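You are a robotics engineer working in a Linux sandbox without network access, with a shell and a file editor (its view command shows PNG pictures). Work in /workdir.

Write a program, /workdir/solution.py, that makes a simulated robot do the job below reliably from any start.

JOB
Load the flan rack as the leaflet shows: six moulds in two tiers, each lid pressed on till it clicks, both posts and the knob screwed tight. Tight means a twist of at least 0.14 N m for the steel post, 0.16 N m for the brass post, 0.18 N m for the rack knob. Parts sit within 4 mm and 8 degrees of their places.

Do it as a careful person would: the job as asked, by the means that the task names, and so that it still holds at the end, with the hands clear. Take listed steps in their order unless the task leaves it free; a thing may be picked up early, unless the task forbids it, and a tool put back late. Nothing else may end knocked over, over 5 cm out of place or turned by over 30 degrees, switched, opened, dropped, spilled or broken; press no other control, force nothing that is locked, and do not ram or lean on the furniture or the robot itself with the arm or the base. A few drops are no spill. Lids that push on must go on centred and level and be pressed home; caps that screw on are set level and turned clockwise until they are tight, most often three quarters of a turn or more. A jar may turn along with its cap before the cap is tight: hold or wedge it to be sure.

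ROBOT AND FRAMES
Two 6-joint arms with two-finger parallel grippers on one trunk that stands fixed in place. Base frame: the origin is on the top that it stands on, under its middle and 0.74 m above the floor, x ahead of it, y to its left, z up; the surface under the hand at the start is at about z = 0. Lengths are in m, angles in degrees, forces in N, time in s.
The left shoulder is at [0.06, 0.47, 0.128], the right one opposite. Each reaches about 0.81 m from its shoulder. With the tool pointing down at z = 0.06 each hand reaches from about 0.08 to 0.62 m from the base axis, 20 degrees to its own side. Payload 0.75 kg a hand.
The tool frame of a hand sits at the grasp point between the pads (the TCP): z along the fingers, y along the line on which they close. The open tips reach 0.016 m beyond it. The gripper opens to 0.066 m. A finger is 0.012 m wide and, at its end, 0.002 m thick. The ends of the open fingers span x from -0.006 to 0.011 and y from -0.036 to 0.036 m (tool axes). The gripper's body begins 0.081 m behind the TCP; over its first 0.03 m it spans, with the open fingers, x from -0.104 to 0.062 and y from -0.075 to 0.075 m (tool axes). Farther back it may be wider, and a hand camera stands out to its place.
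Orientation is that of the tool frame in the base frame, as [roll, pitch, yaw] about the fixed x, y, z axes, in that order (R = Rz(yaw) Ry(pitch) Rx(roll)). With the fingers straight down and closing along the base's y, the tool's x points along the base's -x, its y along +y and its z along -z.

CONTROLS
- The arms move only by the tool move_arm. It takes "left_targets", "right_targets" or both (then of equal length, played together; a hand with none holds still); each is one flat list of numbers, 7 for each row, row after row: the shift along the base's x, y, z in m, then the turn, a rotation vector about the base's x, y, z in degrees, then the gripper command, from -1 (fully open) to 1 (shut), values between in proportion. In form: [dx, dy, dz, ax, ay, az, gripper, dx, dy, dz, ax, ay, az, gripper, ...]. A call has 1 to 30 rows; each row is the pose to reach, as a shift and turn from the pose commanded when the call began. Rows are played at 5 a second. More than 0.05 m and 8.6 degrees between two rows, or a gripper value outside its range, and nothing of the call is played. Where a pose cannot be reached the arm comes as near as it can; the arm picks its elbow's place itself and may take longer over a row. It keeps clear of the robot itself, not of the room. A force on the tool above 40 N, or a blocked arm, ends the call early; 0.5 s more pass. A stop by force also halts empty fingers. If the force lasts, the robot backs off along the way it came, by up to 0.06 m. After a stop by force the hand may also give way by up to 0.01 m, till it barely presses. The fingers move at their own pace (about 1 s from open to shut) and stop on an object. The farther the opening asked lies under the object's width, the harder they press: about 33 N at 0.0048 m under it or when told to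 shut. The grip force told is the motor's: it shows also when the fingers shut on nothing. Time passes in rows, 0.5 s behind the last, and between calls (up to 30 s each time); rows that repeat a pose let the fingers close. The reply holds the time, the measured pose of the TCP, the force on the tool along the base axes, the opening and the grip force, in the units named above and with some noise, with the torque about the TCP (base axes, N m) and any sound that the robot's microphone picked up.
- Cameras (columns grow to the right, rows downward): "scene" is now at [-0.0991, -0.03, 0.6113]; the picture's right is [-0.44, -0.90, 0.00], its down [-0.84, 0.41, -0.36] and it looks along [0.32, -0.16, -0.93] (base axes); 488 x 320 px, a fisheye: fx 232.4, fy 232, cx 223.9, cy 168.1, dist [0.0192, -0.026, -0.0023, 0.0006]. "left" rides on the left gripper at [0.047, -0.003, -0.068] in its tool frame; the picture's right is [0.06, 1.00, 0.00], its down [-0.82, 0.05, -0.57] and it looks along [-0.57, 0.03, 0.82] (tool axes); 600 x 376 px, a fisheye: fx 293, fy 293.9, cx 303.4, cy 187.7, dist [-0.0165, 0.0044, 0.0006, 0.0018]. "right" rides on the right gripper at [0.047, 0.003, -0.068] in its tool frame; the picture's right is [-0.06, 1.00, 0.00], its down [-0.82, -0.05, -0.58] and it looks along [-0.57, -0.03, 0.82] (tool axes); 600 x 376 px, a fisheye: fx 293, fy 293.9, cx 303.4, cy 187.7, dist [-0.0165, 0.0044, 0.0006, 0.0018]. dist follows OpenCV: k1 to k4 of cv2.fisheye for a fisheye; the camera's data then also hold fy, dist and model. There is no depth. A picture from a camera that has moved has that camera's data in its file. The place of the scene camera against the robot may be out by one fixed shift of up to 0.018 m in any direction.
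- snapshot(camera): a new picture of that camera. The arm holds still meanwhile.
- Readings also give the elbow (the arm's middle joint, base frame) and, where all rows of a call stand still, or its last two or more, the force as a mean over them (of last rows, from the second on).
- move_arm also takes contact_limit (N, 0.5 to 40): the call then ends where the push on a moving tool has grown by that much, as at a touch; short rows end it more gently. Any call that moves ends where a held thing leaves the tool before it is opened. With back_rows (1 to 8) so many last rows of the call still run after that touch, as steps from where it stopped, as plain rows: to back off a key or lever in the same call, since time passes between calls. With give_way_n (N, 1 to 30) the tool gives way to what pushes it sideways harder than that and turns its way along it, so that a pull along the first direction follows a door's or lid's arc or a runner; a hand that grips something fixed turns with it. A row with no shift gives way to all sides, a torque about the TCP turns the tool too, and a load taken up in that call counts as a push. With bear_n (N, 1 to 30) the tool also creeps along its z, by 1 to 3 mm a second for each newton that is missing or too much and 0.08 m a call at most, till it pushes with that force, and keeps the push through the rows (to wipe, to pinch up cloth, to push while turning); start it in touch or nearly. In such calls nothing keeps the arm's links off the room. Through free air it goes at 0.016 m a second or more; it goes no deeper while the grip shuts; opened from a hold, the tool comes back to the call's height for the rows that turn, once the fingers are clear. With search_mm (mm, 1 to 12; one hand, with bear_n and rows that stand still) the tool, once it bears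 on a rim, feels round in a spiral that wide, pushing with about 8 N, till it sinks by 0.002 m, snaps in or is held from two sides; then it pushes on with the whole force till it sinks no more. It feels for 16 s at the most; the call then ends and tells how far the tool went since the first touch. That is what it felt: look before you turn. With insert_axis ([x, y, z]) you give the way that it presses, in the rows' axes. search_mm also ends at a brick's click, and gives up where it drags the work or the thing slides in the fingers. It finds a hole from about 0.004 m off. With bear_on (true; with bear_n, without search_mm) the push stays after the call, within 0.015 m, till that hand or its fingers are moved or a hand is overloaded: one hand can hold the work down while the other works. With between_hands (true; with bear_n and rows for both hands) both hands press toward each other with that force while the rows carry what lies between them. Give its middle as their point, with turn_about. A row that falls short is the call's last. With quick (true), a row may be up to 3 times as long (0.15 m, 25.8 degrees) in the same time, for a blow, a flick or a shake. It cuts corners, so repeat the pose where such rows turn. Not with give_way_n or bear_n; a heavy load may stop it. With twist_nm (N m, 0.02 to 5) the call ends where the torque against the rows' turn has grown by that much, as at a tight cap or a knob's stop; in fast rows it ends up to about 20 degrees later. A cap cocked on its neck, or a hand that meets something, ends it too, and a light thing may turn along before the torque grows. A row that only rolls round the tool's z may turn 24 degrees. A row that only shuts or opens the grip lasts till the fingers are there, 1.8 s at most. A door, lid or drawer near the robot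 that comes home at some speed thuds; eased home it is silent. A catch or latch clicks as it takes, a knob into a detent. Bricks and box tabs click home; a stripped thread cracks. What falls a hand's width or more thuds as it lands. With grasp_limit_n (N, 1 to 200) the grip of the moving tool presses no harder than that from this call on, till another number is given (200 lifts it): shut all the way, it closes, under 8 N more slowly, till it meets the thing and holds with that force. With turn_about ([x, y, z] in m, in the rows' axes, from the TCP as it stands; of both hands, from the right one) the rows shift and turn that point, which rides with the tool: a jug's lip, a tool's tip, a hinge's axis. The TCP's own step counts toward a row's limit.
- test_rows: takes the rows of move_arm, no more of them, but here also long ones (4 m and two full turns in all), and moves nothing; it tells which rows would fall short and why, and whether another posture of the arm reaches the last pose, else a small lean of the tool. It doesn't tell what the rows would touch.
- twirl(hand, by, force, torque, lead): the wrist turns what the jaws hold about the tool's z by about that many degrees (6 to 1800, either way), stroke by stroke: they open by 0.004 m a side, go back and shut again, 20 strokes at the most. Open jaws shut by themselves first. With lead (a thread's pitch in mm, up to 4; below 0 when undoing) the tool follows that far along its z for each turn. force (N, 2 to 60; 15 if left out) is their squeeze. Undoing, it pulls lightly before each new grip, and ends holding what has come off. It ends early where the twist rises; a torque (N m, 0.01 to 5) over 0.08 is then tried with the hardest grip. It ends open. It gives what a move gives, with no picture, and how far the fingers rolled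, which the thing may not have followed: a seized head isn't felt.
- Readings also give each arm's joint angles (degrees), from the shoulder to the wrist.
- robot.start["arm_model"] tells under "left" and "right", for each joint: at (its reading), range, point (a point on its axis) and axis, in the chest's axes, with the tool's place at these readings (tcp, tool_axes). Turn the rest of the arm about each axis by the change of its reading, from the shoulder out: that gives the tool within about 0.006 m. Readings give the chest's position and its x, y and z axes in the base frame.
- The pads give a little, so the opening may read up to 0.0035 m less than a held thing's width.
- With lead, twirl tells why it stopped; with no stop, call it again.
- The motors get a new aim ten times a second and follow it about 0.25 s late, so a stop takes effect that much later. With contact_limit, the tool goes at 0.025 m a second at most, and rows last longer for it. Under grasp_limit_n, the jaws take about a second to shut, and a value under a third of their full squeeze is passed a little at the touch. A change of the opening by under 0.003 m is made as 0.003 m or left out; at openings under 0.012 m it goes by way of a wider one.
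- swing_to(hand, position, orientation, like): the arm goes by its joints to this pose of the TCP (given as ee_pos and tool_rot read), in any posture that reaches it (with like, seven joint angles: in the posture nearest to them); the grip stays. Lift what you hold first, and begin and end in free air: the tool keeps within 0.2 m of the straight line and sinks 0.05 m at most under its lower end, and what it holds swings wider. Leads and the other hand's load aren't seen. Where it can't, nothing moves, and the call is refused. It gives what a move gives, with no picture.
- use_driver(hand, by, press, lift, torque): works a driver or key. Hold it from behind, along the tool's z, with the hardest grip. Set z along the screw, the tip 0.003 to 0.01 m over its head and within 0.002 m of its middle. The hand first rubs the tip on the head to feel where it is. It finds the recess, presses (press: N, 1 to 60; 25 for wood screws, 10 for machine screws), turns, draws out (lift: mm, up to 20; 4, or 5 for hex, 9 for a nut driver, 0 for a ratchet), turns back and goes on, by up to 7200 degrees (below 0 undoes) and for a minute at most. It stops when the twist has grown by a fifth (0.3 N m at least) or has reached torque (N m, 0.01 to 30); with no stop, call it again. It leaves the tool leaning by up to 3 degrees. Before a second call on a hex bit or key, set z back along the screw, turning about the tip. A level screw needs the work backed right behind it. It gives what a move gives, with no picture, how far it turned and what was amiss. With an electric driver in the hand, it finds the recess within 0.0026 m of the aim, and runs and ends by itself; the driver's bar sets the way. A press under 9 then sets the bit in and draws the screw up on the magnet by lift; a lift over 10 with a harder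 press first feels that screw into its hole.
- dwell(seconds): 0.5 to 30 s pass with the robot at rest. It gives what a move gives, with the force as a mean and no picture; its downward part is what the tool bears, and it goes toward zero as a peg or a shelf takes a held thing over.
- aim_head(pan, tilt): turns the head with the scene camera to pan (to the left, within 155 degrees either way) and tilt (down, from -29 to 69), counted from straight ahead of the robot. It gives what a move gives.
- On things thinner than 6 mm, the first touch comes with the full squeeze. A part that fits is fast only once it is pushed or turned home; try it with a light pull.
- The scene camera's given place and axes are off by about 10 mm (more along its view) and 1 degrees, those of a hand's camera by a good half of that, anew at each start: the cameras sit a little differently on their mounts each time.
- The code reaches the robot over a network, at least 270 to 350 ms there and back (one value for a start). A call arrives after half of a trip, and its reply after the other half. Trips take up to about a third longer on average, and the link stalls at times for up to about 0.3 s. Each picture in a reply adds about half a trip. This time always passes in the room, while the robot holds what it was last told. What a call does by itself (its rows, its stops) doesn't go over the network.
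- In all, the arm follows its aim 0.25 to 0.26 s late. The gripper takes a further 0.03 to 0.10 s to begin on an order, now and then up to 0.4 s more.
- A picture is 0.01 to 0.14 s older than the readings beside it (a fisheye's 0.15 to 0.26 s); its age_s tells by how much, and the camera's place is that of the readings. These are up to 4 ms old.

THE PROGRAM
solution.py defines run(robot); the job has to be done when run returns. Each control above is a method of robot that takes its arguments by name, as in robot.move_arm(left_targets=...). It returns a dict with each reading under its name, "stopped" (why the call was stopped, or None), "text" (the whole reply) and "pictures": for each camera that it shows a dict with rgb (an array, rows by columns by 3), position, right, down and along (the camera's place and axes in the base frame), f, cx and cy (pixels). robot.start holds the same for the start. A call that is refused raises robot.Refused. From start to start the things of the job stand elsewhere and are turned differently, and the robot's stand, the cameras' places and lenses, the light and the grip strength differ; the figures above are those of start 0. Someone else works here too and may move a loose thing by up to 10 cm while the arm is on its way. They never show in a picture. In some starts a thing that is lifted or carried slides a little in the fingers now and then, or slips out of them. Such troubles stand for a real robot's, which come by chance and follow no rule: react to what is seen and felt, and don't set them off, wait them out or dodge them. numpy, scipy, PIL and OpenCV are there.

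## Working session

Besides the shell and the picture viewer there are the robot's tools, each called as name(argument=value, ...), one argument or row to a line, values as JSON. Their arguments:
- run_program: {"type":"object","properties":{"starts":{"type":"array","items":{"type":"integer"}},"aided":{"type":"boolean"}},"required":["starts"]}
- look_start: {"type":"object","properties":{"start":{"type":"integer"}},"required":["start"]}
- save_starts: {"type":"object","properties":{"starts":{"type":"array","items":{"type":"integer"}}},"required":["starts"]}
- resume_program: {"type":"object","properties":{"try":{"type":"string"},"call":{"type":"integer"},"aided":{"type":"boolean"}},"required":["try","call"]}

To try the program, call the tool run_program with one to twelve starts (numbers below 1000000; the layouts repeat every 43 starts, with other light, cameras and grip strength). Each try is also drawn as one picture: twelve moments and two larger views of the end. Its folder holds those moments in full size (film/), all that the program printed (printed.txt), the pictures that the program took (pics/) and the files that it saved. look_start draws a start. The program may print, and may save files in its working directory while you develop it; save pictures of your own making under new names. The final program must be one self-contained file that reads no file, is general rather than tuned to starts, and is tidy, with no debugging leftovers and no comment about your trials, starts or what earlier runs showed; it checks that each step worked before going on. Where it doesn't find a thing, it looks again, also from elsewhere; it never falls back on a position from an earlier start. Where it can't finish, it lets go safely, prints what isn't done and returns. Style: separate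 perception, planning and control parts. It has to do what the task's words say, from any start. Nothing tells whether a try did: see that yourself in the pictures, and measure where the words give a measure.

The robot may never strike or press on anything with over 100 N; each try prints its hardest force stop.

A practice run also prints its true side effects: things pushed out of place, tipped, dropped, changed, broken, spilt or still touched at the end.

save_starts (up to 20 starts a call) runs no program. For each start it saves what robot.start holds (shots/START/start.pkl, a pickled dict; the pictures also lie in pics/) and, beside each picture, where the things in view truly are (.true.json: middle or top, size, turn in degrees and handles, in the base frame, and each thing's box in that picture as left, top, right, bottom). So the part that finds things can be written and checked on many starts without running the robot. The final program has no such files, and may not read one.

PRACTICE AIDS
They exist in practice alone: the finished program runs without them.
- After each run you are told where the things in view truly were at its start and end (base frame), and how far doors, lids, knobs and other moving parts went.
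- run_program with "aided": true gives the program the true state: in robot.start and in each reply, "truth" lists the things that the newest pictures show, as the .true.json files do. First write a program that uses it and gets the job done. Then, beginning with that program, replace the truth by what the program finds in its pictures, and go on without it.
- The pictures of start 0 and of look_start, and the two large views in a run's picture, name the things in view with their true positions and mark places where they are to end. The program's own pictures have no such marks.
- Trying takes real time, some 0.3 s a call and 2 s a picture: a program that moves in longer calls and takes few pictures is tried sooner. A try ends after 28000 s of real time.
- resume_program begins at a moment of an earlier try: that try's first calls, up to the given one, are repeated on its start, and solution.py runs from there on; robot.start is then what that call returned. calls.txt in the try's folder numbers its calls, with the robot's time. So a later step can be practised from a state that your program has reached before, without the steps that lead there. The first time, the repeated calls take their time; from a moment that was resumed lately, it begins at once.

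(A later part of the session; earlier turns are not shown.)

```bash
cd /workdir && cat src/e_plan.py; sed -n 300,318p src/g_job.py; cat my/ly.py my/prop.py my/st.py
```

```text
# ======================================================================================
# Planning
# ======================================================================================
# Obstacles are upright cylinders, one to a row: x, y, radius, top, and how much they count.
# A Move is the way in which one arm takes a thing to a target: grasp is the tool's pose in the
# thing's frame, and turn is by how much the thing ends turned against the target's frame.
Move = namedtuple('Move', 'cost arm thing grasp turn')
COMFORT = 13 * MM
HOVER = 14 * MM
STAGING_COST = 45
TRUNK = np.array([[0, 0, TRUNK_RADIUS, 0.185, 1]])


def part_obstacles(things):
    return np.reshape([[x, y, radius, z + radius * np.sin(tilt_of(frame)), 1]
                       for frame, radius, low, high in solids_of(things)
                       for x, y, z in apply(frame, np.linspace(high * UP, low * UP, 5 if lies(frame) else 1))], (-1, 5))


def ground_obstacles(ground):
    """Foreign things are of unknown height: they are taken to rise steeply from their outline."""
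    depth, places = depth_in(ground.foreign)[::8, ::8], TABLE.points[::8, ::8]
    keep = (depth > 6 * MM) & (depth < 0.16) & (flat_distance(places.T, (0, 0)).T > TRUNK_RADIUS + 40 * MM)
    rows = np.ones(keep.sum())
    return np.vstack([TRUNK, np.c_[places[keep][:, :2], 9 * MM * rows, np.maximum(1.75 * depth[keep], 0.11), 0.1 * rows]])


def hand_points(gap):
    """Points round the wrist, and on the underside of the fingers, the gripper's body, its outrigger and its camera."""
    points = [40 * MM * heading(np.arange(8) * 45 * DEG) - height * UP for height in (0.13, 0.17, 0.21)]
    for side in (1, -1):
        front, back, outer_back, outer_front = finger_corners(gap, side, np.arange(0, 97, 8) * MM)
        points += [front, back, *np.linspace(outer_back, outer_front, 4)]
    for first, last, half, z in ((-40, 40, 75, -81), (-110, -50, 35, -95), (34, 64, 17, -62)):
        xs, ys = np.linspace(first, last, (last - first) // 14 + 2), np.linspace(-half, half, half // 7 + 2)
        points.append(np.array(list(product(xs, ys, [z]))) * MM)
    return np.vstack(points)


def load_points(kind, hold):
    return apply(hold, np.vstack([radius * heading(np.arange(0, 2 * np.pi, 12 * MM / max(radius, 15 * MM))) + end * UP
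                                  for radius, *ends in kind.solids for end in ends]))


def spacings(tools, points, obstacles, margin):
    """For each pose, point and nearby obstacle: how far beside and how far above it the point is."""
    at = (points @ tools[:, :3, :3].transpose(0, 2, 1) + tools[:, None, :3, 3]).astype(np.float32)
    away = np.linalg.norm(tools[:, None, :2, 3] - obstacles[:, :2], axis=2).min(0) - obstacles[:, 2]
    widest = np.linalg.norm(at[..., :2] - tools[:, None, :2, 3], axis=2).max()
    near = obstacles[(away < widest + margin) & (obstacles[:, 3] + margin > at[..., 2].min())].astype(np.float32)
    beside = np.hypot(at[..., 0, None] - near[:, 0], at[..., 1, None] - near[:, 1]) - near[:, 2]
    return beside, at[..., 2, None] - near[:, 3], near[:, 4]


def lift_needed(tools, points, obstacles, margin):
    beside, above, _ = spacings(tools, points, obstacles, margin + 5 * MM)
    return np.where(beside < margin, margin + 5 * MM - above, 0).max((1, 2), initial=0)


def pose_costs(kin, tools, points, obstacles, rise):
    """How awkward it is to work at each pose: crowded, stretched or twisted; infinite if out of reach or blocked."""
    spare = kin.longest - np.maximum(kin.stretch(tools), kin.stretch(pose(rise * UP) @ tools))
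    rolls = np.abs([kin.roll(tool) for tool in tools])
    wrists = (tools @ kin.wrist)[:, :2] - kin.shoulder[:2]
    nearest = np.clip(-wrists @ kin.shoulder[:2] / (wrists ** 2).sum(1), 0, 1)[:, None] * wrists + kin.shoulder[:2]
    usable = (spare > 2 * MM) & (rolls < 150 * DEG) & (np.linalg.norm(nearest, axis=1) > TRUNK_RADIUS + 50 * MM)
    strains = np.maximum(np.abs(kin.bends(tools) - 68 * DEG) - 36 * DEG, 0)
    costs = 0.1 * (np.maximum(22 * MM - spare, 0) / MM) ** 2 + (rolls / (30 * DEG)) ** 2 + (strains / (2 * DEG)) ** 2
    usable &= strains < 16 * DEG
    costs[~usable] = np.inf
    if usable.any():
        beside, above, weights = spacings(tools[usable], points, obstacles, COMFORT)
        room = np.maximum(beside, above).min(1)
        blocked = (room[:, weights == 1] < -2 * MM).any(1)
        costs[usable] += np.where(blocked, np.inf, (np.maximum(COMFORT - room, 0) / MM) ** 2 @ weights)
    return costs


def shunning_costs(tools, failed):
    """What it costs that each pose is much like some that have failed; infinite if it is like many."""
    failed = np.reshape(failed, (-1, 4, 4))
    near = np.linalg.norm(tools[:, None, :3, 3] - failed[:, :3, 3], axis=2) < 20 * MM
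    alike = np.einsum('aij,bij->ab', tools[:, :3, :3], failed[:, :3, :3]) > 1 + 2 * np.cos(25 * DEG)
    count = (near & alike).sum(1)
    return np.where(count < 5, 200 * count, np.inf)


def grasp_of(kind, yaw, lean):
    """The tool's pose in the part's frame. What is to be screwed is taken on the wrist's axis."""
    rotation, tip = tool_rotation(yaw, lean), TIP * [not kind.twist, 1, 1]
    return pose((kind.tips + 6 * MM * abs(np.sin(lean))) * UP - rotation @ tip, rotation)


def plan_lying(arm, thing, target, obstacles):
    """Take a lying thing. To stand it up, the hand leans one way when it takes it and the other way at the end."""
    kind, moves = thing.kind, []
    points, pads = hand_points(kind.opening), TIP - 0.22 * kind.width * UP
    if lies(target):
        turns, leans = [0], product((0, np.pi), (0, 14, -14))
    else:
        turns, leans = np.arange(36) * 10 * DEG, ((0, -32), (np.pi, 40))
    for (yaw, lean), aside in product(leans, (0, 16, -16)):
        rotation = tool_rotation(yaw + aside * DEG, kind.prone * np.cos(yaw) + lean * DEG)
        grasp = pose((kind.tips + 7 * MM) * UP - rotation @ pads, rotation)
        take, puts = (thing.pose @ grasp)[None], np.array([turned(target, turn) @ grasp for turn in turns])
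        costs = (pose_costs(arm.kin, take, points, obstacles, kind.tips + 22 * MM)
                 + shunning_costs(take, arm.shunned) + abs(lean) / 4 + 3 * abs(aside))
        if np.isfinite(costs[0]):
            costs = costs + pose_costs(arm.kin, puts, points, obstacles, kind.clear)
            moves.append(Move(costs.min(), arm, thing, grasp, turns[costs.argmin()]))
    return cheapest(move for move in moves if np.isfinite(move.cost))


def plan_turning(arm, thing, spot, obstacles):
    """Ways to lay a lying thing on the spot so that it points another way; the cost includes standing it up then."""
    for frame in fallen_poses(thing.kind, spot[:3, 3])[::9]:
        second = plan_lying(arm, Thing(thing.kind, frame), spot, obstacles)
        first = second and plan_lying(arm, thing, frame, obstacles)
        if first:
            yield first._replace(cost=first.cost + second.cost + STAGING_COST), frame


def plan_move(arm, thing, target, obstacles, into_seat):
    """The least awkward way for this arm to take the thing to the target; None if there is none.

    The shelf's hub has 24 flats. Taken by two corners, it would turn in the fingers.
    """
    if lies(thing.pose):
        return plan_lying(arm, thing, target, obstacles)
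    kind = thing.kind
    yaws = (np.arange(7.5, 360, 15) if kind is SHELF else np.arange(0, 360, 10)) * DEG
    points, alike = hand_points(kind.opening), max(round(kind.period / (yaws[1] - yaws[0])), 1)
    rise = max(kind.clear, kind.entry + 6 * MM if into_seat else 0)
    most = 0 if into_seat and kind.twist else kind.lean
    best = None
    for lean in sorted(span(most, 4 * DEG), key=abs):
        extra = abs(lean) / DEG * (3 if lean > 0 else 4)
        if lean < -16.1 * DEG or (best and extra >= best.cost):
            continue
        grasps = np.array([grasp_of(kind, yaw, lean) for yaw in yaws])
        take, put = (pose_costs(arm.kin, frame @ grasps, points, obstacles, height).reshape(-1, alike)
                     for frame, height in ((thing.pose, kind.clear + 15 * MM), (target, rise)))
        take += shunning_costs(thing.pose @ grasps, arm.shunned).reshape(-1, alike)
        costs = take.min(0) + put.min(0) + extra
        k = costs.argmin()
        if costs[k] < (best.cost if best else np.inf):
            taken, laid = take[:, k].argmin() * alike + k, put[:, k].argmin() * alike + k
            best = Move(costs[k], arm, thing, grasps[taken], yaws[laid] - yaws[taken])
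    return best


def plan_laying(arm, spots, obstacles):
    """Where the arm can put down what it holds: at the thing's home, else upright on a spot, else on its side."""
    thing, kind, points = arm.held, arm.held.kind, hand_points(arm.held.kind.opening)
    standing = [turned(spot, turn) for spot in spots for turn in np.arange(36) * 10 * DEG]
    lying = [frame for spot in spots if kind.prone for frame in fallen_poses(kind, spot[:3, 3])[::3]]
    for places in filter(None, ([thing.home], standing, lying)):
        tools = np.array(places) @ inverse(arm.hold)
        costs = pose_costs(arm.kin, tools, points, obstacles, 14 * MM)
        costs[(points @ tools[:, 2, :3].T + tools[:, 2, 3]).min(0) < -4 * MM] = np.inf
        if np.isfinite(costs.min()):
            return places[costs.argmin()]
    return thing.home


def cheapest(moves):
    return min(filter(None, moves), key=lambda move: move.cost, default=None)


def free_spots(ground, things, size, centres, within):
    """Some roomy places on the bare table for a part of this radius, within this distance of all the centres if may be."""
    inside = depth_in(ground.wood & (TABLE.points[..., 0] > 0))
    room = inside + 20 * MM
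    for x, y, radius, top, _ in np.vstack([TRUNK, part_obstacles(things)]):
        room = np.minimum(room, TABLE.distances((x, y)) - radius - min(top, 0.15) / 4)
    too_far = np.max([np.maximum(TABLE.distances(centre) - within, 0) for centre in centres], axis=0)
    usable = (inside > size + 8 * MM) & (room > size + 5 * MM)
    return [upright(spot) for spot in peaks(usable * (1 + np.minimum(room, 0.075) - too_far), TABLE, 30 * MM, 6, 0)]


def viewpoint(kin, thing, tool, obstacles):
    """A pose from which the camera sees the thing well, turned like the given one if it can be."""
    kind, azimuth = thing.kind, kin.azimuth(thing.position)
    ahead = TIP + [-0.25 * kind.radius, 0, max(35 * MM, 1.25 * kind.radius)]
    for rotation in [tool[:3, :3]] + [tool_rotation(azimuth, lean * DEG) for lean in range(0, 50, 8)]:
        view = pose(thing.extent[1] - rotation @ ahead, rotation)
        view = raised(view, lift_needed(view[None], hand_points(FULL_GAP), obstacles, 6 * MM)[0])
        if kin.stretch(view) < kin.longest - 3 * MM and abs(kin.roll(view)) < 160 * DEG:
            return view
    raise Trouble('there is no place from which to see the %s' % kind.name)


def between(kin, start, end, pace, bulge=0.0, split=1):
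    """Poses one row apart from start to end, easing off at the end; split divides each row.

    The hand turns the way round that the wrist allows; bulge bends the way to the left.
    """
    turn = kin.roll(end) - kin.roll(start) + wrap(kin.azimuth(end @ kin.wrist) - kin.azimuth(start @ kin.wrist))
    shift = end[:3, 3] - start[:3, 3]
    rest = rotvec(rot(-turn * UP) @ end[:3, :3] @ start[:3, :3].T)
    side = np.cross(UP, shift) / (np.hypot(*shift[:2]) + 1e-9)
    count = int(np.ceil(max(np.hypot(np.linalg.norm(shift), np.pi * bulge) / pace,
                            np.hypot(turn / 6.5, np.linalg.norm(rest) / 5) / DEG, 1e-3)))
    parts = np.r_[np.arange(count), [count - 0.4, count - 0.1] if count > 1 else [], count] / count
    parts = np.interp(np.arange((len(parts) - 1) * split + 1) / split, np.arange(len(parts)), parts)
    return np.array([pose(start[:3, 3] + part * shift + bulge * np.sin(np.pi * part) * side,
                          rot(part * turn * UP) @ rot(part * rest) @ start[:3, :3]) for part in parts])


def route(kin, start, goal, points, obstacles, pace=28 * MM):
    """Poses that lead up, over or round the obstacles as low as may be, and down to the goal."""
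    bulges = (0, 0.05, -0.05, 0.1, -0.1, 0.15, -0.15) if flat_distance(start[:3, 3], goal[:3, 3]) > 0.06 else (0,)
    for margin in (15 * MM, 9 * MM, 4 * MM, MM):
        best, best_cost = None, np.inf
        for bulge in bulges:
            if 2 * abs(bulge) > best_cost:
                break
            fine = between(kin, start, goal, pace, bulge, split=3)
            lifts = lift_needed(fine, points, obstacles, margin)
            tools, rows = fine[::3], np.arange(len(fine[::3]))
            needs = tools[:, 2, 3] + maximum_filter1d(lifts, 5)[::3]
            heights = (needs - pace * np.abs(rows[:, None] - rows)).max(1)
            heights = np.minimum(np.maximum.accumulate(heights), np.maximum.accumulate(heights[::-1])[::-1])
            cost = 2 * abs(bulge) + 4 * (heights.max() - tools[:, 2, 3].max())
            tools[:, 2, 3] = heights
            if cost < best_cost and kin.stretch(tools).max() < kin.longest:
                best, best_cost = tools, cost
        if best is not None:
            return [*between(kin, start, best[0], pace)[1:], *best[1:], *between(kin, best[-1], goal, pace)[1:]]
    raise Trouble('there is no way past the things on the table')


def waypoints(start, goal):
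    """A hand that is to turn first comes near upright, and leans far over only once it has arrived."""
    if np.linalg.norm(step_between(start, goal)[3:]) < 20 * DEG:
        return [goal]
    return [pose(tool[:3, 3], tool_rotation(tool_yaw(tool), -0.35 * np.arcsin(tool[2, 0])))
            for tool in (start, goal) if tilt_of(-tool) > 36 * DEG] + [goal]


def overview_poses(kin, variant):
    """Poses from which a hand's camera sees its half of the table; each variant has others."""
    side = np.sign(kin.shoulder[1])
    ahead, outward, turn = [(0, 0, 0), (0.025, 0.02, -8), (-0.01, -0.02, 8)][variant % 3]
    return [pose([x + ahead, side * (y + outward), 0.25], tool_rotation(side * (yaw + turn) * DEG, lean * DEG))
            for x, y, yaw, lean in ((0.33, 0.4, 0, 0), (0.42, 0.3, 0, 8), (0.35, 0.1, 0, 10), (0.25, 0.09, 0, 0),
                                    (0.28, 0.25, 0, 0), (0.17, 0.17, 0, -8), (0.13, 0.23, -165, -4),
                                    (0.11, 0.31, 0, -12), (0.2, 0.42, 0, 0))]


def calibration_poses(kin, place):
    rotations = [tool_rotation(kin.azimuth(place) + yaw * DEG, lean * DEG)
                 for yaw, lean in ((0, 8), (70, 0), (0, -10), (-70, 0), (0, 20))]
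    return [pose(place + BASE_TOP * UP - rotation @ [-25 * MM, 0, 0.13], rotation) for rotation in rotations]


def views_round(kin, place, obstacles):
    """Those of the calibration poses over a place that the arm can take up, raised clear of the obstacles."""
    tools, points = np.array(calibration_poses(kin, place)), hand_points(FULL_GAP)
    tools[:, 2, 3] += lift_needed(tools, points, obstacles, 10 * MM)
    return tools[np.isfinite(pose_costs(kin, tools, points, obstacles, 0))]


def park_pose(kin):
    return pose([0.22, 0.37 * np.sign(kin.shoulder[1]), 0.24], tool_rotation(0))
        else:
            height = (28 if self.rack.bears(thing) else 22) * MM + kind.radius * np.sin(tilt_of(thing.pose))
            arm.lift(height, thing.pose[:3, 2])

    def hover(self, arm, tool, height):
        """Go over a pose of the tool, by some way more than the height if the arm reaches there."""
        poses = [raised(tool, height + extra) for extra in (HOVER, 10 * MM, 6 * MM)]
        self.travel(arm, next((p for p in poses if arm.kin.stretch(p) < arm.kin.longest - MM), poses[-1]))

    def release(self, arm, thing):
        """Open the fingers and raise them straight up till they are clear of the thing."""
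        arm.open(thing.kind.opening)
        rise = thing.extent[1, 2] + 8 * MM - apply(arm.tool, TIP)[2]
        if rise > 0:
            arm.lift(rise)

    def lay_down(self, arm):
        """Put the held thing on the table: at its home, if the way in which it sits in the fingers allows that."""
        thing = arm.held
"""Surveys with a lying steel post."""
import sys,os,gzip,pickle; sys.path.insert(0,'/workdir/my')
import v
from st import *
CASES=[('019_start10',151),('019_start10',248),('019_start11',232),('020_start11',226),('020_start12',153),('029_start46',312),('034_start46',459),('034_start46',608),
       ('035_start47',289),('035_start47',389),('035_start47',508),('035_start58',302),('035_start58',404),('035_start58',519),('035_start58',597),('035_start62',310),('035_start62',358),('022_start4',481),('017_start1',162),('017_start1',336),('017_start1',897),('034_start46',530)]
_logs={}
def log(run):
    if run not in _logs: _logs.clear(); _logs[run]=v.load(run)
    return _logs[run]
def shot(job,run,n):
    L,C=log(run); r=C[n]['r']; side=list(r['pictures'])[0]; arm=next(a for a in job.arms if a.side==side)
    arm.read(next(C[k]['r'] for k in range(n,0,-1) if k in C and side+'_joint angles' in (C[k].get('r') or {})))
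    return arm.pin(Picture(v.data_of(C,n),side,arm.q,arm.gap))
def truth(run,n):
    L,C=log(run)
    for k in range(n,0,-1):
        for t in ((C.get(k) or {}).get('r') or {}).get('truth') or []:
            if t['name']=='steel post': return t
def survey(run,n):
    L,C=log(run)
    s=min(int(f[6:-4]) for f in os.listdir('/workdir/runs/'+run) if f.startswith('state_') and int(f[6:-4])>=n)
    job=state(run,s); ns=[k for k in sorted(C) if k<=n and C[k]['name']=='snapshot'][-18:]
    return job,[shot(job,run,k) for k in ns],truth(run,n)
def ortho(pictures,grid,z,sign=-1):
    total,weight=np.zeros((2,)+grid.shape,np.float32)
    for p in pictures:
        val,seen=grid.view(p,'yellow',z); eye=p.pose[:3,3]
        w=seen*(1+(grid.distances(eye)/(eye[2]-z))**2)**-2
        total+=w*val; weight+=w
    return total/(weight+1e-6),weight
if __name__=='__main__':
    ims=[]
    for run,n in CASES:
        try: job,P,t=survey(run,n)
        except Exception as e: print(run,n,repr(e)); continue
        print(run,n,t['centre'],t['tilt'],t['yaw'])
        if t['tilt']<30: continue
        c=np.array(t['centre']); g=Grid(c-.1,c+.1)
        hide_things(P,job.rack.parts)
        o,w=ortho(P,g,.013)
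        im=cv2.resize((np.clip((o+.1)/.8,0,1)*255).astype(np.uint8),None,fx=2.5,fy=2.5,interpolation=cv2.INTER_CUBIC)[::-1,::-1].copy()
        cv2.putText(im,'%s %d'%(run[:3]+run[9:],n),(4,16),0,.5,255,1); ims.append(im)
    v.sheet(ims,6)
from ly import *
import time
def true(run,n,name):
    L,C=log(run)
    for k in range(n,0,-1):
        for t in ((C.get(k) or {}).get('r') or {}).get('truth') or []:
            if t['name']==name: return t
_f,_b=core.fit_colour,core.best_sighting
def fc(P,k,pairs,frame,s):
    r=_f(P,k,pairs,frame,s); print('   from',frame[:3,3]/MM,'to',r.pose[:3,3]/MM,'tilt %.0f score %.2f'%(tilt_of(r.pose)/DEG,r.support)); return r
def bs(*a):
    r=_b(*a); print('      ->',r.pose[:3,3]/MM,'tilt %.0f sup %.2f n %d'%(tilt_of(r.pose)/DEG,r.support,r.matches)); return r
if __name__=='__main__':
  if sys.argv[1]=='v': core.fit_colour,core.best_sighting=fc,bs
  for a in sys.argv[2:]:
    run,n,k=a.split(','); n=int(n); kind=dict(s=SHELF,c=COVER)[k]
    job,P,_=survey(run,n); t=true(run,n,'rack '+kind.name); t0=time.process_time()
    r=search_propped_plate(P,kind)
    print(run,n,'true',np.array(t['centre'])/MM,t['tilt'],'found',apply(r.pose,7*MM*UP)/MM,'tilt %.0f sup %.2f n %d  %.0fs'%(tilt_of(r.pose)/DEG,r.support,r.matches,time.process_time()-t0),flush=True)
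"""Load a saved state of a run into a Job (no robot)."""
import sys,gzip,pickle; sys.path.insert(0,'/workdir/my')
import core
from core import *
np.set_printoptions(precision=1,suppress=True,linewidth=200,sign=' ')
class R:
    class Refused(Exception): pass
class U(pickle.Unpickler):
    def persistent_load(s,i): return R if i[0]=='robot' else next(k for k in list(STOCK)+[BASE] if k.name==i[1])
def state(run,n):
    import cv2
    r=pickle.load(open('/workdir/runs/%s/log.pkl'%run,'rb'))['r']; R.start=r
    job=Job(R); d=U(gzip.open('/workdir/runs/%s/state_%d.pkl'%(run,n))).load()
    things=[Thing(t['kind'],t['pose']) for t in d['things']]
    for t,x in zip(things,d['things']): t.__dict__.update(x)
    job.loose,parts=things[:d['nloose']],things[d['nloose']:]
    job.rack=Rack(parts[0]); job.rack.parts,job.rack.level=parts,d['level']
    job.ground=Ground.__new__(Ground); job.ground.__dict__.update(d['ground']); job.__dict__.update(d['rest'])
    for a,x in zip(job.arms,d['arms']): a.__dict__.update(x)
    return job
def text(m): return '%s lean %.0f yaw %.0f cost %.0f'%(m.arm.side[0],tilt_of(-m.grasp)/DEG,tool_yaw(m.thing.pose@m.grasp)/DEG,m.cost) if m else '-'
```

```bash
cd /workdir && cat src/f_arm.py; cat dev/harness.py dev/drop3.py; cat my/build.sh
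```

```text
# ======================================================================================
# Control: one arm
# ======================================================================================
SHOULDER, ELBOW, WRIST_ROLL = np.eye(6)[[1, 2, 5]]


class Arm:
    """Moves one arm, allowing for its joints' friction and sag and for errors in its readings.

    q is what the joints read and aim what their motors were told. A joint comes to rest short
    of its aim by its friction, its sag and a remainder, the bias, which is learnt on the way;
    lead is that part of the aim which makes up for friction.
    hold is the pose of the held thing in the tool's frame; shunned lists grasps that have failed.
    """

    FRICTION = np.array([0.27, 0.66, 0.5, 0.15, 0.17, 0.4]) * DEG
    SAG = np.array([0, 2.3, 2.1, 0, 0, 0]) * DEG
    STIFFNESS = np.array([43, 265, 227, 10, 37, 10])
    ROLL_RANGE = 162 * DEG
    SNUG = 0.07

    def __init__(self, robot, side):
        self.robot, self.side = robot, side
        self.kin = Kinematics(robot.start['arm_model'][side], np.array(robot.start['chest position']))
        self.offsets, self.grip = np.zeros(6), -1.0
        self.held = self.hold = None
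        self.sounds, self.idle_twists, self.shunned = [], [], []
        self.read(robot.start)
        self.mount = inverse(self.tool) @ Picture(robot.start['pictures'][side]).pose
        self.guess_aim()

    def read(self, reply):
        def value(name):
            return np.array(reply[self.side + '_' + name], float)
        seed = value('joint angles')[Kinematics.JOINTS] * DEG
        turn = Rotation.from_euler('xyz', value('tool_rot'), degrees=True).as_matrix()
        exact = self.kin.solve(pose(value('ee_pos'), turn), seed)
        self.q = seed if exact is None or np.abs(exact - seed).max() > 0.3 * DEG else exact
        self.gap, self.squeeze = float(value('finger_gap')), float(value('grip_force'))
        self.twist = -value('wrist_torque') @ turn[:, 2]
        if reply.get('heard'):
            self.sounds.append(str(reply['heard']))

    @property
    def tool(self):
        return self.kin.forward(self.q + self.offsets)

    def points(self):
        """Points on the hand and on what it holds, in the tool's frame."""
        hand = hand_points(max(self.gap, FULL_GAP * (1 - self.grip) / 2))
        return np.vstack([hand, load_points(self.held.kind, self.hold)]) if self.held else hand

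    def pin(self, picture):
        """Give one of this arm's pictures its camera's pose by the present calibration."""
        tool = self.kin.forward(picture.joints + self.offsets)
        picture.pose = tool @ self.mount
        hide_fingers(picture, tool, picture.gap)
        return picture

    def look(self):
        data = self.robot.snapshot(camera=self.side)['pictures'][self.side]
        return self.pin(Picture(data, self.side, self.q, self.gap))

    def sag(self, q):
        return -self.kin.chain(q)[1][2] * self.SAG

    def lag(self):
        return self.aim + self.sag(self.q) - self.q

    def guess_aim(self):
        """After a call that moved the motors' aim by itself, take it to lie where the arm rests."""
        self.aim, self.bias, self.lead, self.aim_known = self.q - self.sag(self.q), np.zeros(6), np.zeros(6), False

    def relax(self):
        """Aim the motors at where the arm is, so that it presses on nothing."""
        self.lead = np.zeros(6)
        if self.aim_known:
            self.play([self.q - self.sag(self.q) + self.bias])
        else:
            self.swing(self.q)

    def draw_in(self):
        """Bend the elbow, in case that the arm is stretched out straight."""
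        self.swing(self.posture(self.kin.drawn_in(self.tool, 20 * MM), self.q))

    def swing(self, q):
        """Go by the joints to a posture near by. Afterwards the motors' aim is known."""
        aim = q - self.sag(q)
        target = self.kin.forward(aim)
        angles = Rotation.from_matrix(target[:3, :3]).as_euler('xyz', degrees=True)
        try:
            self.read(self.robot.swing_to(hand=self.side, position=target[:3, 3].tolist(),
                                          orientation=angles.tolist(), like=np.insert(aim / DEG, 2, 0).tolist()))
        except self.robot.Refused:
            return
        self.aim, self.bias, self.aim_known = aim, np.zeros(6), True

    def send(self, steps, aim, **options):
        """Play rows of shifts and turns that end at this aim."""
        rows = np.array([[*step[:3], *step[3:] / DEG, self.grip] for step in steps])
        try:
            reply = self.robot.move_arm(**{self.side + '_targets': rows.ravel().tolist()}, **options)
        except self.robot.Refused as refusal:
            raise Trouble('a move of the %s arm was refused: %s' % (self.side, refusal))
        self.read(reply)
        self.aim = aim
        if reply['stopped'] or 'out of reach' in reply['text']:
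            self.guess_aim()
        if reply['stopped']:
            raise Trouble('the %s arm was stopped: %s' % (self.side, reply['stopped']))

    def play(self, aims, **options):
        start = self.kin.forward(self.aim)
        self.send([step_between(start, self.kin.forward(aim)) for aim in aims], aims[-1], **options)

    def posture(self, tool, seed):
        """The joint readings, near the seed, that give this pose. A joint at its end may stay a little short."""
        q = self.kin.solve(tool, seed + self.offsets + ELBOW * max(2 * self.kin.STRAIGHTEST - seed[2], 0))
        if q is not None and q[2] > 0.6 * self.kin.STRAIGHTEST:
            allowed = np.clip(q - self.offsets, self.kin.low + 4 * DEG, self.kin.high - 4 * DEG)
            if np.abs(q - self.offsets - allowed).max() < 10 * DEG:
                return allowed
        raise Trouble('the %s arm cannot reach there' % self.side)

    def track(self, postures):
        """Lead each joint through the postures, its aim running ahead by what friction takes.

        A joint that is to stand still keeps its aim, less that lead.
        """
        level, last, aims = self.aim - self.lead + self.sag(self.q), self.q, []
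        self.lead = np.zeros(6)
        for q in postures:
            moves = np.abs(q - last) > 0.02 * DEG
            self.lead = np.where(moves, np.sign(q - last) * self.FRICTION, self.lead)
            last, level = np.where(moves, q, last), np.where(moves, q + self.bias, level)
            aims.append(level - self.sag(last) + self.lead)
        self.play(aims)

    def bound_bias(self):
        """The bias, as far as it agrees with where the free arm has come to rest."""
        return np.clip(self.bias, self.lag() - self.FRICTION, self.lag() + self.FRICTION)

    def follow(self, tools, touching=False):
        """Go through poses that are one row apart. Only a way through free air tells the bias."""
        postures = [self.q]
        for tool in tools:
            postures.append(self.posture(tool, postures[-1]))
        for first in range(1, len(postures), 29):
            start, stretch = self.q, postures[first:first + 29]
            self.track(stretch + stretch[-1:])
            if not touching:
                last_step = stretch[-1] - ([start] * 4 + stretch)[-4]
                sure = (np.abs(last_step) > 0.25 * DEG) & (np.abs(self.q - start) > 0.15 * DEG)
                self.bias = np.where(sure, self.lag() - np.sign(last_step) * self.FRICTION, self.bound_bias())

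    def move(self, target, pace=30 * MM, touching=False):
        self.follow(between(self.kin, self.tool, target, pace)[1:], touching)

    def lift(self, height, way=UP, pace=10 * MM):
        """Raise the tool along this way, drawing it in toward the shoulder where the arm's reach ends."""
        tools = between(self.kin, self.tool, pose(height * way) @ self.tool, pace)[1:]
        self.follow([self.kin.drawn_in(tool) for tool in tools])

    def slopes(self, point):
        """How a point that rides with the tool moves with each joint."""
        tool, jacobian = self.kin.chain(self.q + self.offsets)
        return jacobian[:3] + np.cross(jacobian[3:].T, tool[:3, :3] @ point).T

    def wrist_bends(self, point, shift, way):
        """The turns of the wrist's two bending joints that shift a point of the tool so, except along this way."""
        return np.r_[0, 0, 0, np.linalg.solve(np.c_[self.slopes(point)[:, 3:5], way], shift)[:2], 0]

    def settle(self, target, point=TIP, way=UP, tolerance=0.5 * MM):
        """Bring a point of the tool onto the line that leads this way to its place in the target pose.

        Only the wrist bends for it, since the large joints go by jerks of some millimetres.
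        """
        for _ in range(6):
            turns = self.wrist_bends(point, apply(target, point) - apply(self.tool, point), way)
            turns *= np.abs(turns) * np.linalg.norm(self.slopes(point), axis=0) > tolerance
            if not turns.any():
                break
            self.track([self.q + np.clip(turns, -DEG, DEG)] * 2)
            self.bias = self.bound_bias()

    def centre(self, target):
        """Bring the fingers, which are near this pose, closely to it, unless something holds them off."""
        miss, rise = step_between(self.tool, target), 0.0
        if np.linalg.norm(miss[:3]) > 3.5 * MM or np.linalg.norm(miss[3:5]) > DEG:
            self.move(target, 5 * MM)
        self.settle(target)
        for _ in range(3):
            earlier, rise = rise, apply(target, TIP)[2] - apply(self.tool, TIP)[2]
            if abs(rise) < 3.5 * MM or abs(rise - earlier) < MM:
                break
            self.dip(TIP, rise, 3 * MM)
            self.settle(target)

    def dip_way(self, point):
        """How a point of the tool moves in a dip, for each unit of height."""
        return self.slopes(point)[:, 1] / self.slopes(point)[2, 1]

    def give(self, point, force):
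        """How far the shoulder lets a point of the tool yield to this force from below."""
        return force * self.slopes(point)[2, 1] ** 2 / self.STIFFNESS[1]

    def dip(self, point, rise, short):
        """Raise or lower a point of the tool by the shoulder alone. The other joints stick, so it keeps its line.

        It may end short by so much, where it meets something; if it stops sooner, it is aimed farther.
        """
        slope = self.slopes(point)[2, 1]
        goal = self.q[1] + rise / slope
        for _ in range(3):
            turn, count = SHOULDER * (goal - self.q[1]), int(abs(rise) / (3 * MM)) + 1
            self.track([self.q + turn * min(k + 1, count) / count for k in range(count + 1)])
            if (goal - self.q[1]) * slope * np.sign(rise) < short:
                return
            self.bias = self.bias + SHOULDER * np.clip(goal - self.q[1], -0.4 * DEG, 0.4 * DEG)

    def before_dip(self, target, point, rise):
        """The pose from which a dip by rise leads to the target."""
        q = self.posture(target, self.q) + self.offsets
        return self.kin.forward(q + SHOULDER * rise / self.slopes(point)[2, 1])

    def press(self, force):
        """Come down on what lies just under the finger tips, and bear on it for a moment with about this force.

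        Each joint is aimed on by as much as its share of the force bends it, so that nothing is pushed sideways.
        """
        slopes = self.slopes(TIP)[2]
        rest = np.where(SHOULDER, self.q - self.sag(self.q) + self.bias, self.aim - self.lead)
        touch = rest - SHOULDER * (np.sign(slopes[1]) * self.FRICTION + 3 * MM / slopes[1])
        self.lead = np.zeros(6)
        self.play([touch - share * force * slopes / self.STIFFNESS
                   for share in (0, 0, 0.25, 0.5, 0.75, 1, 1, 1, 1, 0.66, 0.33, 0)] + [rest] * 2)

    def roll_left(self, way):
        """How far the wrist can still roll clockwise (way 1) or back (way -1), seen from above."""
        return self.ROLL_RANGE - way * self.kin.spin * self.aim[5]

    def roll(self, angle):
        count = max(int(np.ceil(abs(angle) / (20 * DEG))), 1)
        axis = self.kin.forward(self.aim)[:3, 2]
        self.send([np.r_[0, 0, 0, axis * angle * k / count] for k in range(1, count + 1)],
                  self.aim + WRIST_ROLL * self.kin.spin * angle)

    def swivel(self, point, angle):
        """Roll clockwise about a point of the tool. The wrist bends to keep it in place; the large joints bear on."""
        place, postures = apply(self.tool, point), [self.q]
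        for _ in range(int(angle / (6 * DEG))):
            q = postures[-1] + WRIST_ROLL * self.kin.spin * 6 * DEG
            postures.append(q + self.wrist_bends(point, place - apply(self.kin.forward(q + self.offsets), point), UP))
        self.lead[:3] = 0
        self.track(postures + postures[-1:])

    def wind(self, goal, snug):
        """Roll clockwise, by small steps once the thing is snug, till its twist has reached the goal.

        It also ends where the fingers slip or the wrist runs out. Gives the twist that the thing has borne, over and
        above the wrist's own friction: the mean of the two highest readings, since the load eases off after each step.
        """
        twists, borne, gap = [], 0.0, self.gap
        while borne < goal and len(twists) < 9 and abs(self.gap - gap) < MM and self.roll_left(1) > 2 * DEG:
            self.roll(min((3 if snug or twists else 20) * DEG, self.roll_left(1)))
            twists.append(self.twist - np.mean(self.idle_twists))
            if np.mean(twists) < self.SNUG:
                self.idle_twists.append(self.twist)
                twists = []
            borne = sum(sorted(twists)[-2:]) / 2
        return borne

    def clicked(self):
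        return any('snap' in sound or 'click' in sound for sound in self.sounds)

    def aim_fingers(self, gap):
        """The fingers go to this gap in the course of the next move."""
        self.grip = 1 - 2 * gap / FULL_GAP

    def open(self, gap, bearing_on=False):
        if not bearing_on:
            self.relax()
        self.aim_fingers(gap)
        self.held = None
        for _ in range(3):
            self.play([self.aim] * 2)
            if self.gap > gap - 4 * MM:
                return
        raise Trouble('the %s hand does not open' % self.side)

    def shut(self, squeeze):
        self.relax()
        self.aim_fingers(0)
        for _ in range(3):
            self.play([self.aim] * 3, grasp_limit_n=squeeze)
            if self.squeeze > 0.6 * min(squeeze, 30):
                return

    def grips(self, kind):
        return self.grip > 0.99 and kind.width - 5 * MM < self.gap < kind.width + 4 * MM


# ---- dev harness ----
import pickle, traceback, os, time, re, builtins
LOGF = TRACE = None
def _load(run):
    out = []
    with open('/workdir/runs/%s/log.pkl' % run, 'rb') as f:
        while True:
            try: x = pickle.load(f)
            except Exception: break
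            out.append(x)
    files = sorted((f for f in os.listdir('/workdir/runs/%s/pics' % run) if f.endswith('.png') and not f.startswith('000')), key=lambda f: int(f.split('_')[0]))
    shots = [p for x in out if x['kind'] == 'call' for p in ((x.get('r') or {}).get('pictures') or {}).values() if 'path' not in p]
    for p, f in zip(shots[::-1], files[::-1]): p['path'] = '/workdir/runs/%s/pics/%s' % (run, f)
    return out
def _unpack(r):
    if not r.get('pictures'): return r
    return dict(r, pictures={k: p if 'rgb' in p else dict(p, rgb=cv2.imread(p['path'])[..., ::-1]) for k, p in r['pictures'].items()})
def note(kind, **kw):
    if kind == 'call' and kw.get('r') and kw['r'].get('pictures'):
        kw['r'] = dict(kw['r'], pictures={k: {a: b for a, b in p.items() if a != 'rgb'} for k, p in kw['r']['pictures'].items()})
    if LOGF: pickle.dump(dict(kind=kind, **kw), LOGF); LOGF.flush()
def say(*a):
    if TRACE:
        builtins.print('#%d' % REC.n, *['%.2f' % x if isinstance(x, (float, np.floating)) else x for x in a], file=TRACE, flush=True)
def print(*a):
    say('!!', *a); builtins.print('#%d' % REC.n, *[str(x)[:150] for x in a])
    _TROUBLES.append(a)
    if len(_TROUBLES) > _MOST[0]: raise RuntimeError('enough')
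_TROUBLES, _MOST = [], [9]
_PLAIN = re.compile(r"^(t|(left|right)_[a-z_ ]+|chest \w+|head pan, tilt|(left|right) joints allow.*?):")
class Recorder:
    def __init__(s, robot, past=(), start=None):
        s.robot, s.past, s.n, s.truth, s.t = robot, list(past), 0, [], 0
        s.start = start or robot.start
        s.Refused = getattr(robot, 'Refused', Exception)
        note('start', r=s.start, n=0)
    def __getattr__(s, name):
        def call(**kw):
            s.n += 1
            if s.past:
                l = s.past.pop(0)
                assert l['name'] == name, ('replay differs', s.n, l['name'], name)
                if l.get('refused'):
                    note('call', name=name, kw=kw, refused=l['refused'], n=s.n); raise s.Refused(l['refused'])
                r = _unpack(l['r'])
            else:
                try: r = getattr(s.robot, name)(**kw)
                except s.Refused as e:
                    note('call', name=name, kw=kw, refused=str(e), n=s.n); say('   REFUSED', name, str(e)[:300]); raise
            ex = [l for l in r['text'].split('\n') if l.strip() and not _PLAIN.match(l) and 'stops so far' not in l] if name != 'snapshot' else []
            if ex: say('     >', name, ' | '.join(ex)[:400])
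            note('call', name=name, kw=kw, r=r, n=s.n); s.last = r; s.t = r.get('t', s.t)
            if r.get('truth'): s.truth = r['truth']
            return r
        return call
_fit_edges, _LASTFIT = fit_edges, [None]
def fit_edges(picture, model, guess, sigma, reaches, covered=None):
    f = _fit_edges(picture, model, guess, sigma, reaches, covered); _LASTFIT[0] = (model, covered, f); return f
def _traced(name, guess_of):
    inner = globals()[name]
    def outer(picture, *a, **kw):
        f = inner(picture, *a, **kw); model, covered, _ = _LASTFIT[0]
        P = np.vstack([apply(f.pose, e.points) for e in model(apply(inverse(f.pose), picture.pose[:3, 3]))])
        if covered: P = P[~covered(P)]
        label, guess = guess_of(*a, **kw); d = step_between(guess, f.pose)
        note('fit', n=REC.n, name=name + ' ' + label, fit=tuple(f), guess=guess, cam=picture.pose.copy(), shot=getattr(picture, 'shot', None), pixels=picture.project(P).astype(np.float32), hand=(picture.camera, picture.joints, picture.gap), tool=getattr(picture, 'tool', None), blockers=[x for x in list(a) + list(kw.values()) if isinstance(x, list)], parts=[(t.kind.name, t.pose.copy()) for t in JOB[0].rack.parts])
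        say('    ', name, label, 'shot', getattr(picture, 'shot', None), 'sup', f.support, f.matches, 'd', d[:3] / MM, d[3:] / DEG)
        return f
    globals()[name] = outer
_traced('sight', lambda kind, guess, *a, **k: (kind.name, guess))
_traced('sight_seated_mould', lambda guess, *a: ('seated', guess))
_traced('search_fallen', lambda kind, place, *a: (kind.name, upright(place)))
_traced('sight_held', lambda kind, tool, hold: (kind.name, tool @ hold))
_traced('sight_rack', lambda rack, *a, **k: ('rack', rack.base.pose))
def _after(cls, name, fn, before=None):
    inner = getattr(cls, name)
    def outer(self, *a, **kw):
        if before: before(self, *a, **kw)
        r = inner(self, *a, **kw)
        if fn: fn(self, r, *a, **kw)
        return r
    setattr(cls, name, outer)
_TRUE = {'mould': 'flan mould', 'lid': 'mould lid', 'shelf': 'rack shelf', 'cover': 'rack cover', 'steel post': 'steel post', 'base': 'flan rack base'}
def _true(thing):
    T = [t for t in REC.truth if t['name'] == _TRUE.get(thing.kind.name)]
    return min(T, key=lambda t: np.linalg.norm(np.r_[t['centre'][:2], t['foot_top_z'][0]] - thing.position), default=None)
def _true_text(job, thing):
    t, b = _true(thing), _true(job.rack.base)
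    if not t: return ''
    s = 'true %s z %.1f tilt %s yaw %s' % (np.array(t['centre'][:2]) / MM, t['foot_top_z'][0] / MM, t['tilt'], t['yaw'])
    if b and job.rack.bears(thing):
        d = np.array(t['centre'][:2]) - b['centre'][:2]
        s += ' r %.1f ang %.1f dyaw %.1f base %s %s' % (np.hypot(*d) / MM, wrap(np.arctan2(d[1], d[0]) - (b['yaw'] + 30) * DEG, 120 * DEG) / DEG, wrap((t['yaw'] - b['yaw']) * DEG, thing.kind.period or 7) / DEG, np.array(b['centre'][:2]) / MM, b['yaw'])
    return s
def _move_text(m): return '%s %s at %s lean %.0f yaw %.0f cost %.0f' % (m.arm.side, m.thing.kind.name, m.thing.position / MM, tilt_of(-m.grasp) / DEG, tool_yaw(m.thing.pose @ m.grasp) / DEG, m.cost)
JOB = []
_after(Job, 'work', None, JOB.append)
_after(Arm, 'look', lambda s, p: (setattr(p, 'shot', REC.n), setattr(p, 'tool', s.tool)))
def _settled(s, r, target, point=TIP, way=UP, **k):
    d = apply(s.tool, point) - apply(target, point)
    say('     settle n', REC.n - s.__dict__.pop('_n0'), (d - way * d[2])[:2] / MM, 'z', d[2] / MM, 'tilt', step_between(target, s.tool)[3:5] / DEG, 'elbow %.0f' % (s.q[2] / DEG))
    s._dip = (target, way)
def _dipped(s, r, point, rise, short):
    target, way = s._dip; d = apply(s.tool, point) - apply(target, point)
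    say('     dip', rise / MM, (d - way * d[2])[:2] / MM, 'z', d[2] / MM, 'n', REC.n - s.__dict__.pop('_n1'), 'bias', s.bias[1] / DEG)
_after(Arm, 'settle', _settled, lambda s, *a, **k: setattr(s, '_n0', REC.n))
_after(Arm, 'dip', _dipped, lambda s, *a, **k: setattr(s, '_n1', REC.n))
_after(Arm, 'shut', lambda s, r, *a: say('     shut gap', s.gap / MM, 'N', s.squeeze))
_after(Arm, 'roll', lambda s, r, angle: say('       roll %.0f twist' % (angle / DEG), s.twist, 'F', np.array(REC.last[s.side + '_contact_force'])))
_after(Arm, 'press', lambda s, r, force: say('     press', force, 'moved', rot(-s.kin.azimuth(s.tool[:3, 3]) * UP) @ (apply(s.tool, TIP) - s.__dict__.pop('_p0')) / MM, 'lean %.0f' % (tilt_of(-s.tool) / DEG), _rel(s, LID)), lambda s, force: setattr(s, '_p0', apply(s.tool, TIP)))
class _P(pickle.Pickler):
    def persistent_id(s, o): return ('kind', o.name) if isinstance(o, Kind) else ('robot', 0) if isinstance(o, Recorder) else None
class _U(pickle.Unpickler):
    def persistent_load(s, i): return REC if i[0] == 'robot' else next(k for k in list(STOCK) + [BASE] if k.name == i[1])
def _plain(job):
    things = job.loose + (job.rack.parts if job.rack else [])
    return dict(things=[t.__dict__ for t in things], nloose=len(job.loose), level=job.rack.level, ground=job.ground.__dict__, slack=job.slack and job.slack.side,
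                rest={k: v for k, v in job.__dict__.items() if k not in ('arms', 'rack', 'ground', 'slack', 'loose', 'missed')},
                arms=[{k: v for k, v in a.__dict__.items() if k not in ('kin', 'held', 'robot')} for a in job.arms])
def _restore(job, d):
    things = [Thing(t['kind'], t['pose']) for t in d['things']]
    for t, x in zip(things, d['things']): t.__dict__.update(x)
    job.loose, parts = things[:d['nloose']], things[d['nloose']:]
    job.rack = Rack(parts[0]); job.rack.parts, job.rack.level = parts, d['level']
    job.ground = Ground.__new__(Ground); job.ground.__dict__.update(d['ground']); job.__dict__.update(d['rest'])
    for a, x in zip(job.arms, d['arms']): a.__dict__.update(x)
    job.slack = next((a for a in job.arms if a.side == d['slack']), None)
def _step(s):
    say('=== t %.0f cpu %.0f' % (REC.t, time.process_time()), s.undone()[0], len(s.undone()))
    if s.rack:
        import gzip
        with gzip.open('state_%d.pkl' % REC.n, 'wb') as f: _P(f).dump(_plain(s))
_after(Job, 'step', None, _step)
_after(Job, 'preview', lambda s, r, move, seat: say('  preview seat shift', step_between(seat, s.rack.seat(move.thing.kind))[:3] / MM))
_after(Job, 'sink', lambda s, r, arm, kind, tool: say('  lowered', step_between(tool, arm.tool)[:3] / MM, arm.sounds, _rel(arm, kind)))
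_after(Job, 'on_stud', lambda s, r, arm, seat: say('  on stud', r, (inverse(s.rack.base.pose @ seat) @ arm.tool @ arm.hold)[:3, 3] / MM, _true_text(s, Thing(arm.held.kind, arm.tool @ arm.hold))))
_after(Arm, 'swivel', lambda s, r, p, a: say('  swivel', a / DEG, 'foot moved', (apply(s.tool, p) - s.__dict__.pop('_f0')) / MM), lambda s, p, a: setattr(s, '_f0', apply(s.tool, p)))
_after(Job, 'press_home', lambda s, r, arm: say('  pressed', _rel(arm, LID)))
_after(Arm, 'wind', lambda s, r, *a, **k: say('   wound', np.array(r) * 100, 'idle', np.mean(s.idle_twists)))
def _rel(arm, kind):
    if kind is not LID: return str()
    p = apply(arm.tool, TIP); near = lambda name: min([t for t in REC.truth if t['name'] == name], key=lambda t: np.hypot(*(np.array(t['centre']) - p)[:2]) + abs(t['foot_top_z'][1] - p[2]), default=None)
    a, b = near('mould lid'), near('flan mould')
    return 'lid-mould %s z %.0f tilt %s/%s' % ((np.array(a['centre']) - b['centre'])[:2] / MM, (a['foot_top_z'][0] - b['foot_top_z'][0]) / MM, a['tilt'], b['tilt']) if a and b else str()
_after(Job, 'choose', lambda s, r, kind, target: say('  choose', _move_text(r[0]), 'spot', None if r[1] is None else r[1][:2, 3] / MM, 'seat', target[:3, 3] / MM))
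_after(Job, 'take', lambda s, r, m: say('  took', _move_text(m), _true_text(s, m.thing)))
_after(Job, 'release', None, lambda s, arm, thing: say('  release: foot', (arm.tool @ arm.hold)[:3, 3] / MM, 'tilt %.1f' % (tilt_of(arm.tool @ arm.hold) / DEG), 'q', arm.q / DEG, _true_text(s, thing)))
_after(Job, 'lay_down', lambda s, r, arm: say('  laid down', [(t['name'], t['tilt']) for t in REC.truth if t['tilt'] > 5]))
_plan_laying = plan_laying
def plan_laying(arm, *a):
    r = _plan_laying(arm, *a); say('  laying', 'home' if r is arm.held.home else 'ELSEWHERE', r[:3, 3] / MM, 'tilt %.0f' % (tilt_of(r) / DEG)); return r
_after(Job, 'refind', lambda s, r, arm, thing, w: tilt_of(thing.pose) > DEG and say('  refound', thing.extent[0] / MM, 'axis', thing.pose[:3, 2] * 100, 'q', arm.q / DEG, _true_text(s, thing)))
_search_lying_post = search_lying_post
def search_lying_post(pictures, kind, grid, *a):
    f = _search_lying_post(pictures, kind, grid, *a); t = _true(Thing(kind, f.pose))
    say('     lying', kind.name, 'pics', len(pictures), 'sup', f.support, 'mid', apply(f.pose, kind.height / 2 * UP) / MM, 'axis', f.pose[:3, 2] * 100, t and (np.array(t['centre']) / MM, t['tilt'], t['yaw']))
    return f
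_after(Job, 'inspect', lambda s, r, move, seat: say('  placed', _true_text(s, move.thing)))
_after(Job, 'regrip', lambda s, r, arm, thing, h, sq: say('   regrip h', r / MM, 'N', sq, _true_text(s, thing), '| plate', _true_text(s, [p for p in s.rack.parts if p.kind.period][-1])))
_after(Job, 'note_stock', lambda s, r, p: (say('  stock', '; '.join('%s %s' % (t.kind.name, (t.position / MM).round()) for t in s.loose), 'base', s.rack.base.position / MM, yaw_of(s.rack.base.pose) / DEG, 'offsets', *[a.offsets / DEG for a in s.arms]), note('stock', n=REC.n, ground=s.ground.__dict__, loose=[(t.kind.name, t.pose) for t in s.loose])))
np.set_printoptions(precision=1, suppress=True, linewidth=200, sign=' ')
_job = run
def run(robot):
    global REC, LOGF, TRACE
    cv2.setNumThreads(1)
    LOGF, TRACE = open('log.pkl', 'wb'), open('trace.txt', 'w')
    start = None
    if RESUME:
        start = pickle.load(open('/workdir/runs/%s/log.pkl' % RESUME[0], 'rb'))['r']
    REC = Recorder(robot, (), start)
    if RESUME:
        import gzip
        REC.n = RESUME[1]; init = Job.__init__
        def resumed(job, robot):
            init(job, robot); _restore(job, _U(gzip.open('/workdir/runs/%s/state_%d.pkl' % RESUME)).load())
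        Job.__init__ = resumed
    try: _job(REC)
    except Exception: say(traceback.format_exc()); builtins.print(traceback.format_exc()[-600:])
    finally:
        say('end t %.0f cpu %.0f' % (REC.t, time.process_time())); LOGF.close(); TRACE.close()

_MOST[0] = 15
PATIENCE = 12
_DROPS = {SHELF: 3, COVER: 2}
_ARMED, _DROPPED = [], []
_rng = []
def _arm_drop(job, r, move):
    if not _rng: _rng.append(np.random.default_rng(int(abs(job.rack.base.position[0]) * 1e6)))
    if _DROPS.get(move.thing.kind) and not job.out_of_order(move.thing): _ARMED[:] = [move.thing]
_after(Job, 'take', _arm_drop)
_send = Arm.send
def _dropping(s, steps, aim, **options):
    if not (_ARMED and s.held is _ARMED[0] and len(steps) > 7):
        return _send(s, steps, aim, **options)
    away = np.array([flat_distance(s.tool[:3, 3] + step[:3], JOB[0].rack.base.position) for step in steps])
    want = _rng[0].uniform(0.05, 0.15)
    if away.min() > 0.04: return _send(s, steps, aim, **options)
    thing = _ARMED.pop(); _DROPS[thing.kind] -= 1
    k = max(int(np.argmax(away < want)) - 1, 0)
    steps = list(steps[:k + 1]) + [steps[k]] * 2
    rows = np.array([[*step[:3], *step[3:] / DEG, s.grip] for step in steps])[:k + 3]
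    rows[k:, 6] = 1 - 2 * (s.gap + 9 * MM) / FULL_GAP
    s.read(s.robot.move_arm(**{s.side + '_targets': rows.ravel().tolist()})); s.guess_aim()
    at = nudged(s.kin.forward(s.aim), np.zeros(6))[:3, 3]
    say('DROP', thing.kind.name, 'row', k, 'of', len(steps), 'hand', at / MM, 'from base %.0f' % (flat_distance(at, JOB[0].rack.base.position) / MM), s.sounds[-1:])
    _DROPPED[:] = [thing.kind]
    raise Trouble('test drop')
Arm.send = _dropping
_SEEN = {}
def _remember(s, p):
    for t in REC.truth: _SEEN[t['name']] = (REC.n, t)
_after(Arm, 'look', _remember)
def _landed(job, r, pictures):
    if _DROPPED:
        kind = _DROPPED.pop(); n, t = _SEEN.get(_TRUE.get(kind.name, kind.name), (0, None)); b = _SEEN['flan rack base'][1]
        say('LANDED', kind.name, 'seen', n, t and (np.array(t['centre']) / MM, 'tilt', t['tilt'], 'from base %.0f' % (flat_distance(t['centre'], b['centre']) / MM)), 'base', np.array(b['centre']) / MM, b['yaw'],
            'believed', [x.position / MM for x in job.loose if x.kind is kind])
_after(Job, 'note_stock', _landed)
# usage: build.sh [RUN CALL | final]
cd /workdir; cat src/[a-g]_*.py > my/core.py
if [ "$1" = final ]; then cp my/core.py solution.py
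else ( cat my/core.py; if [ -n "$1" ]; then echo "RESUME = ('$1', $2)"; else echo "RESUME = None"; fi; cat dev/harness.py ) > solution.py; fi
python -c "import ast;ast.parse(open('solution.py').read())"
```

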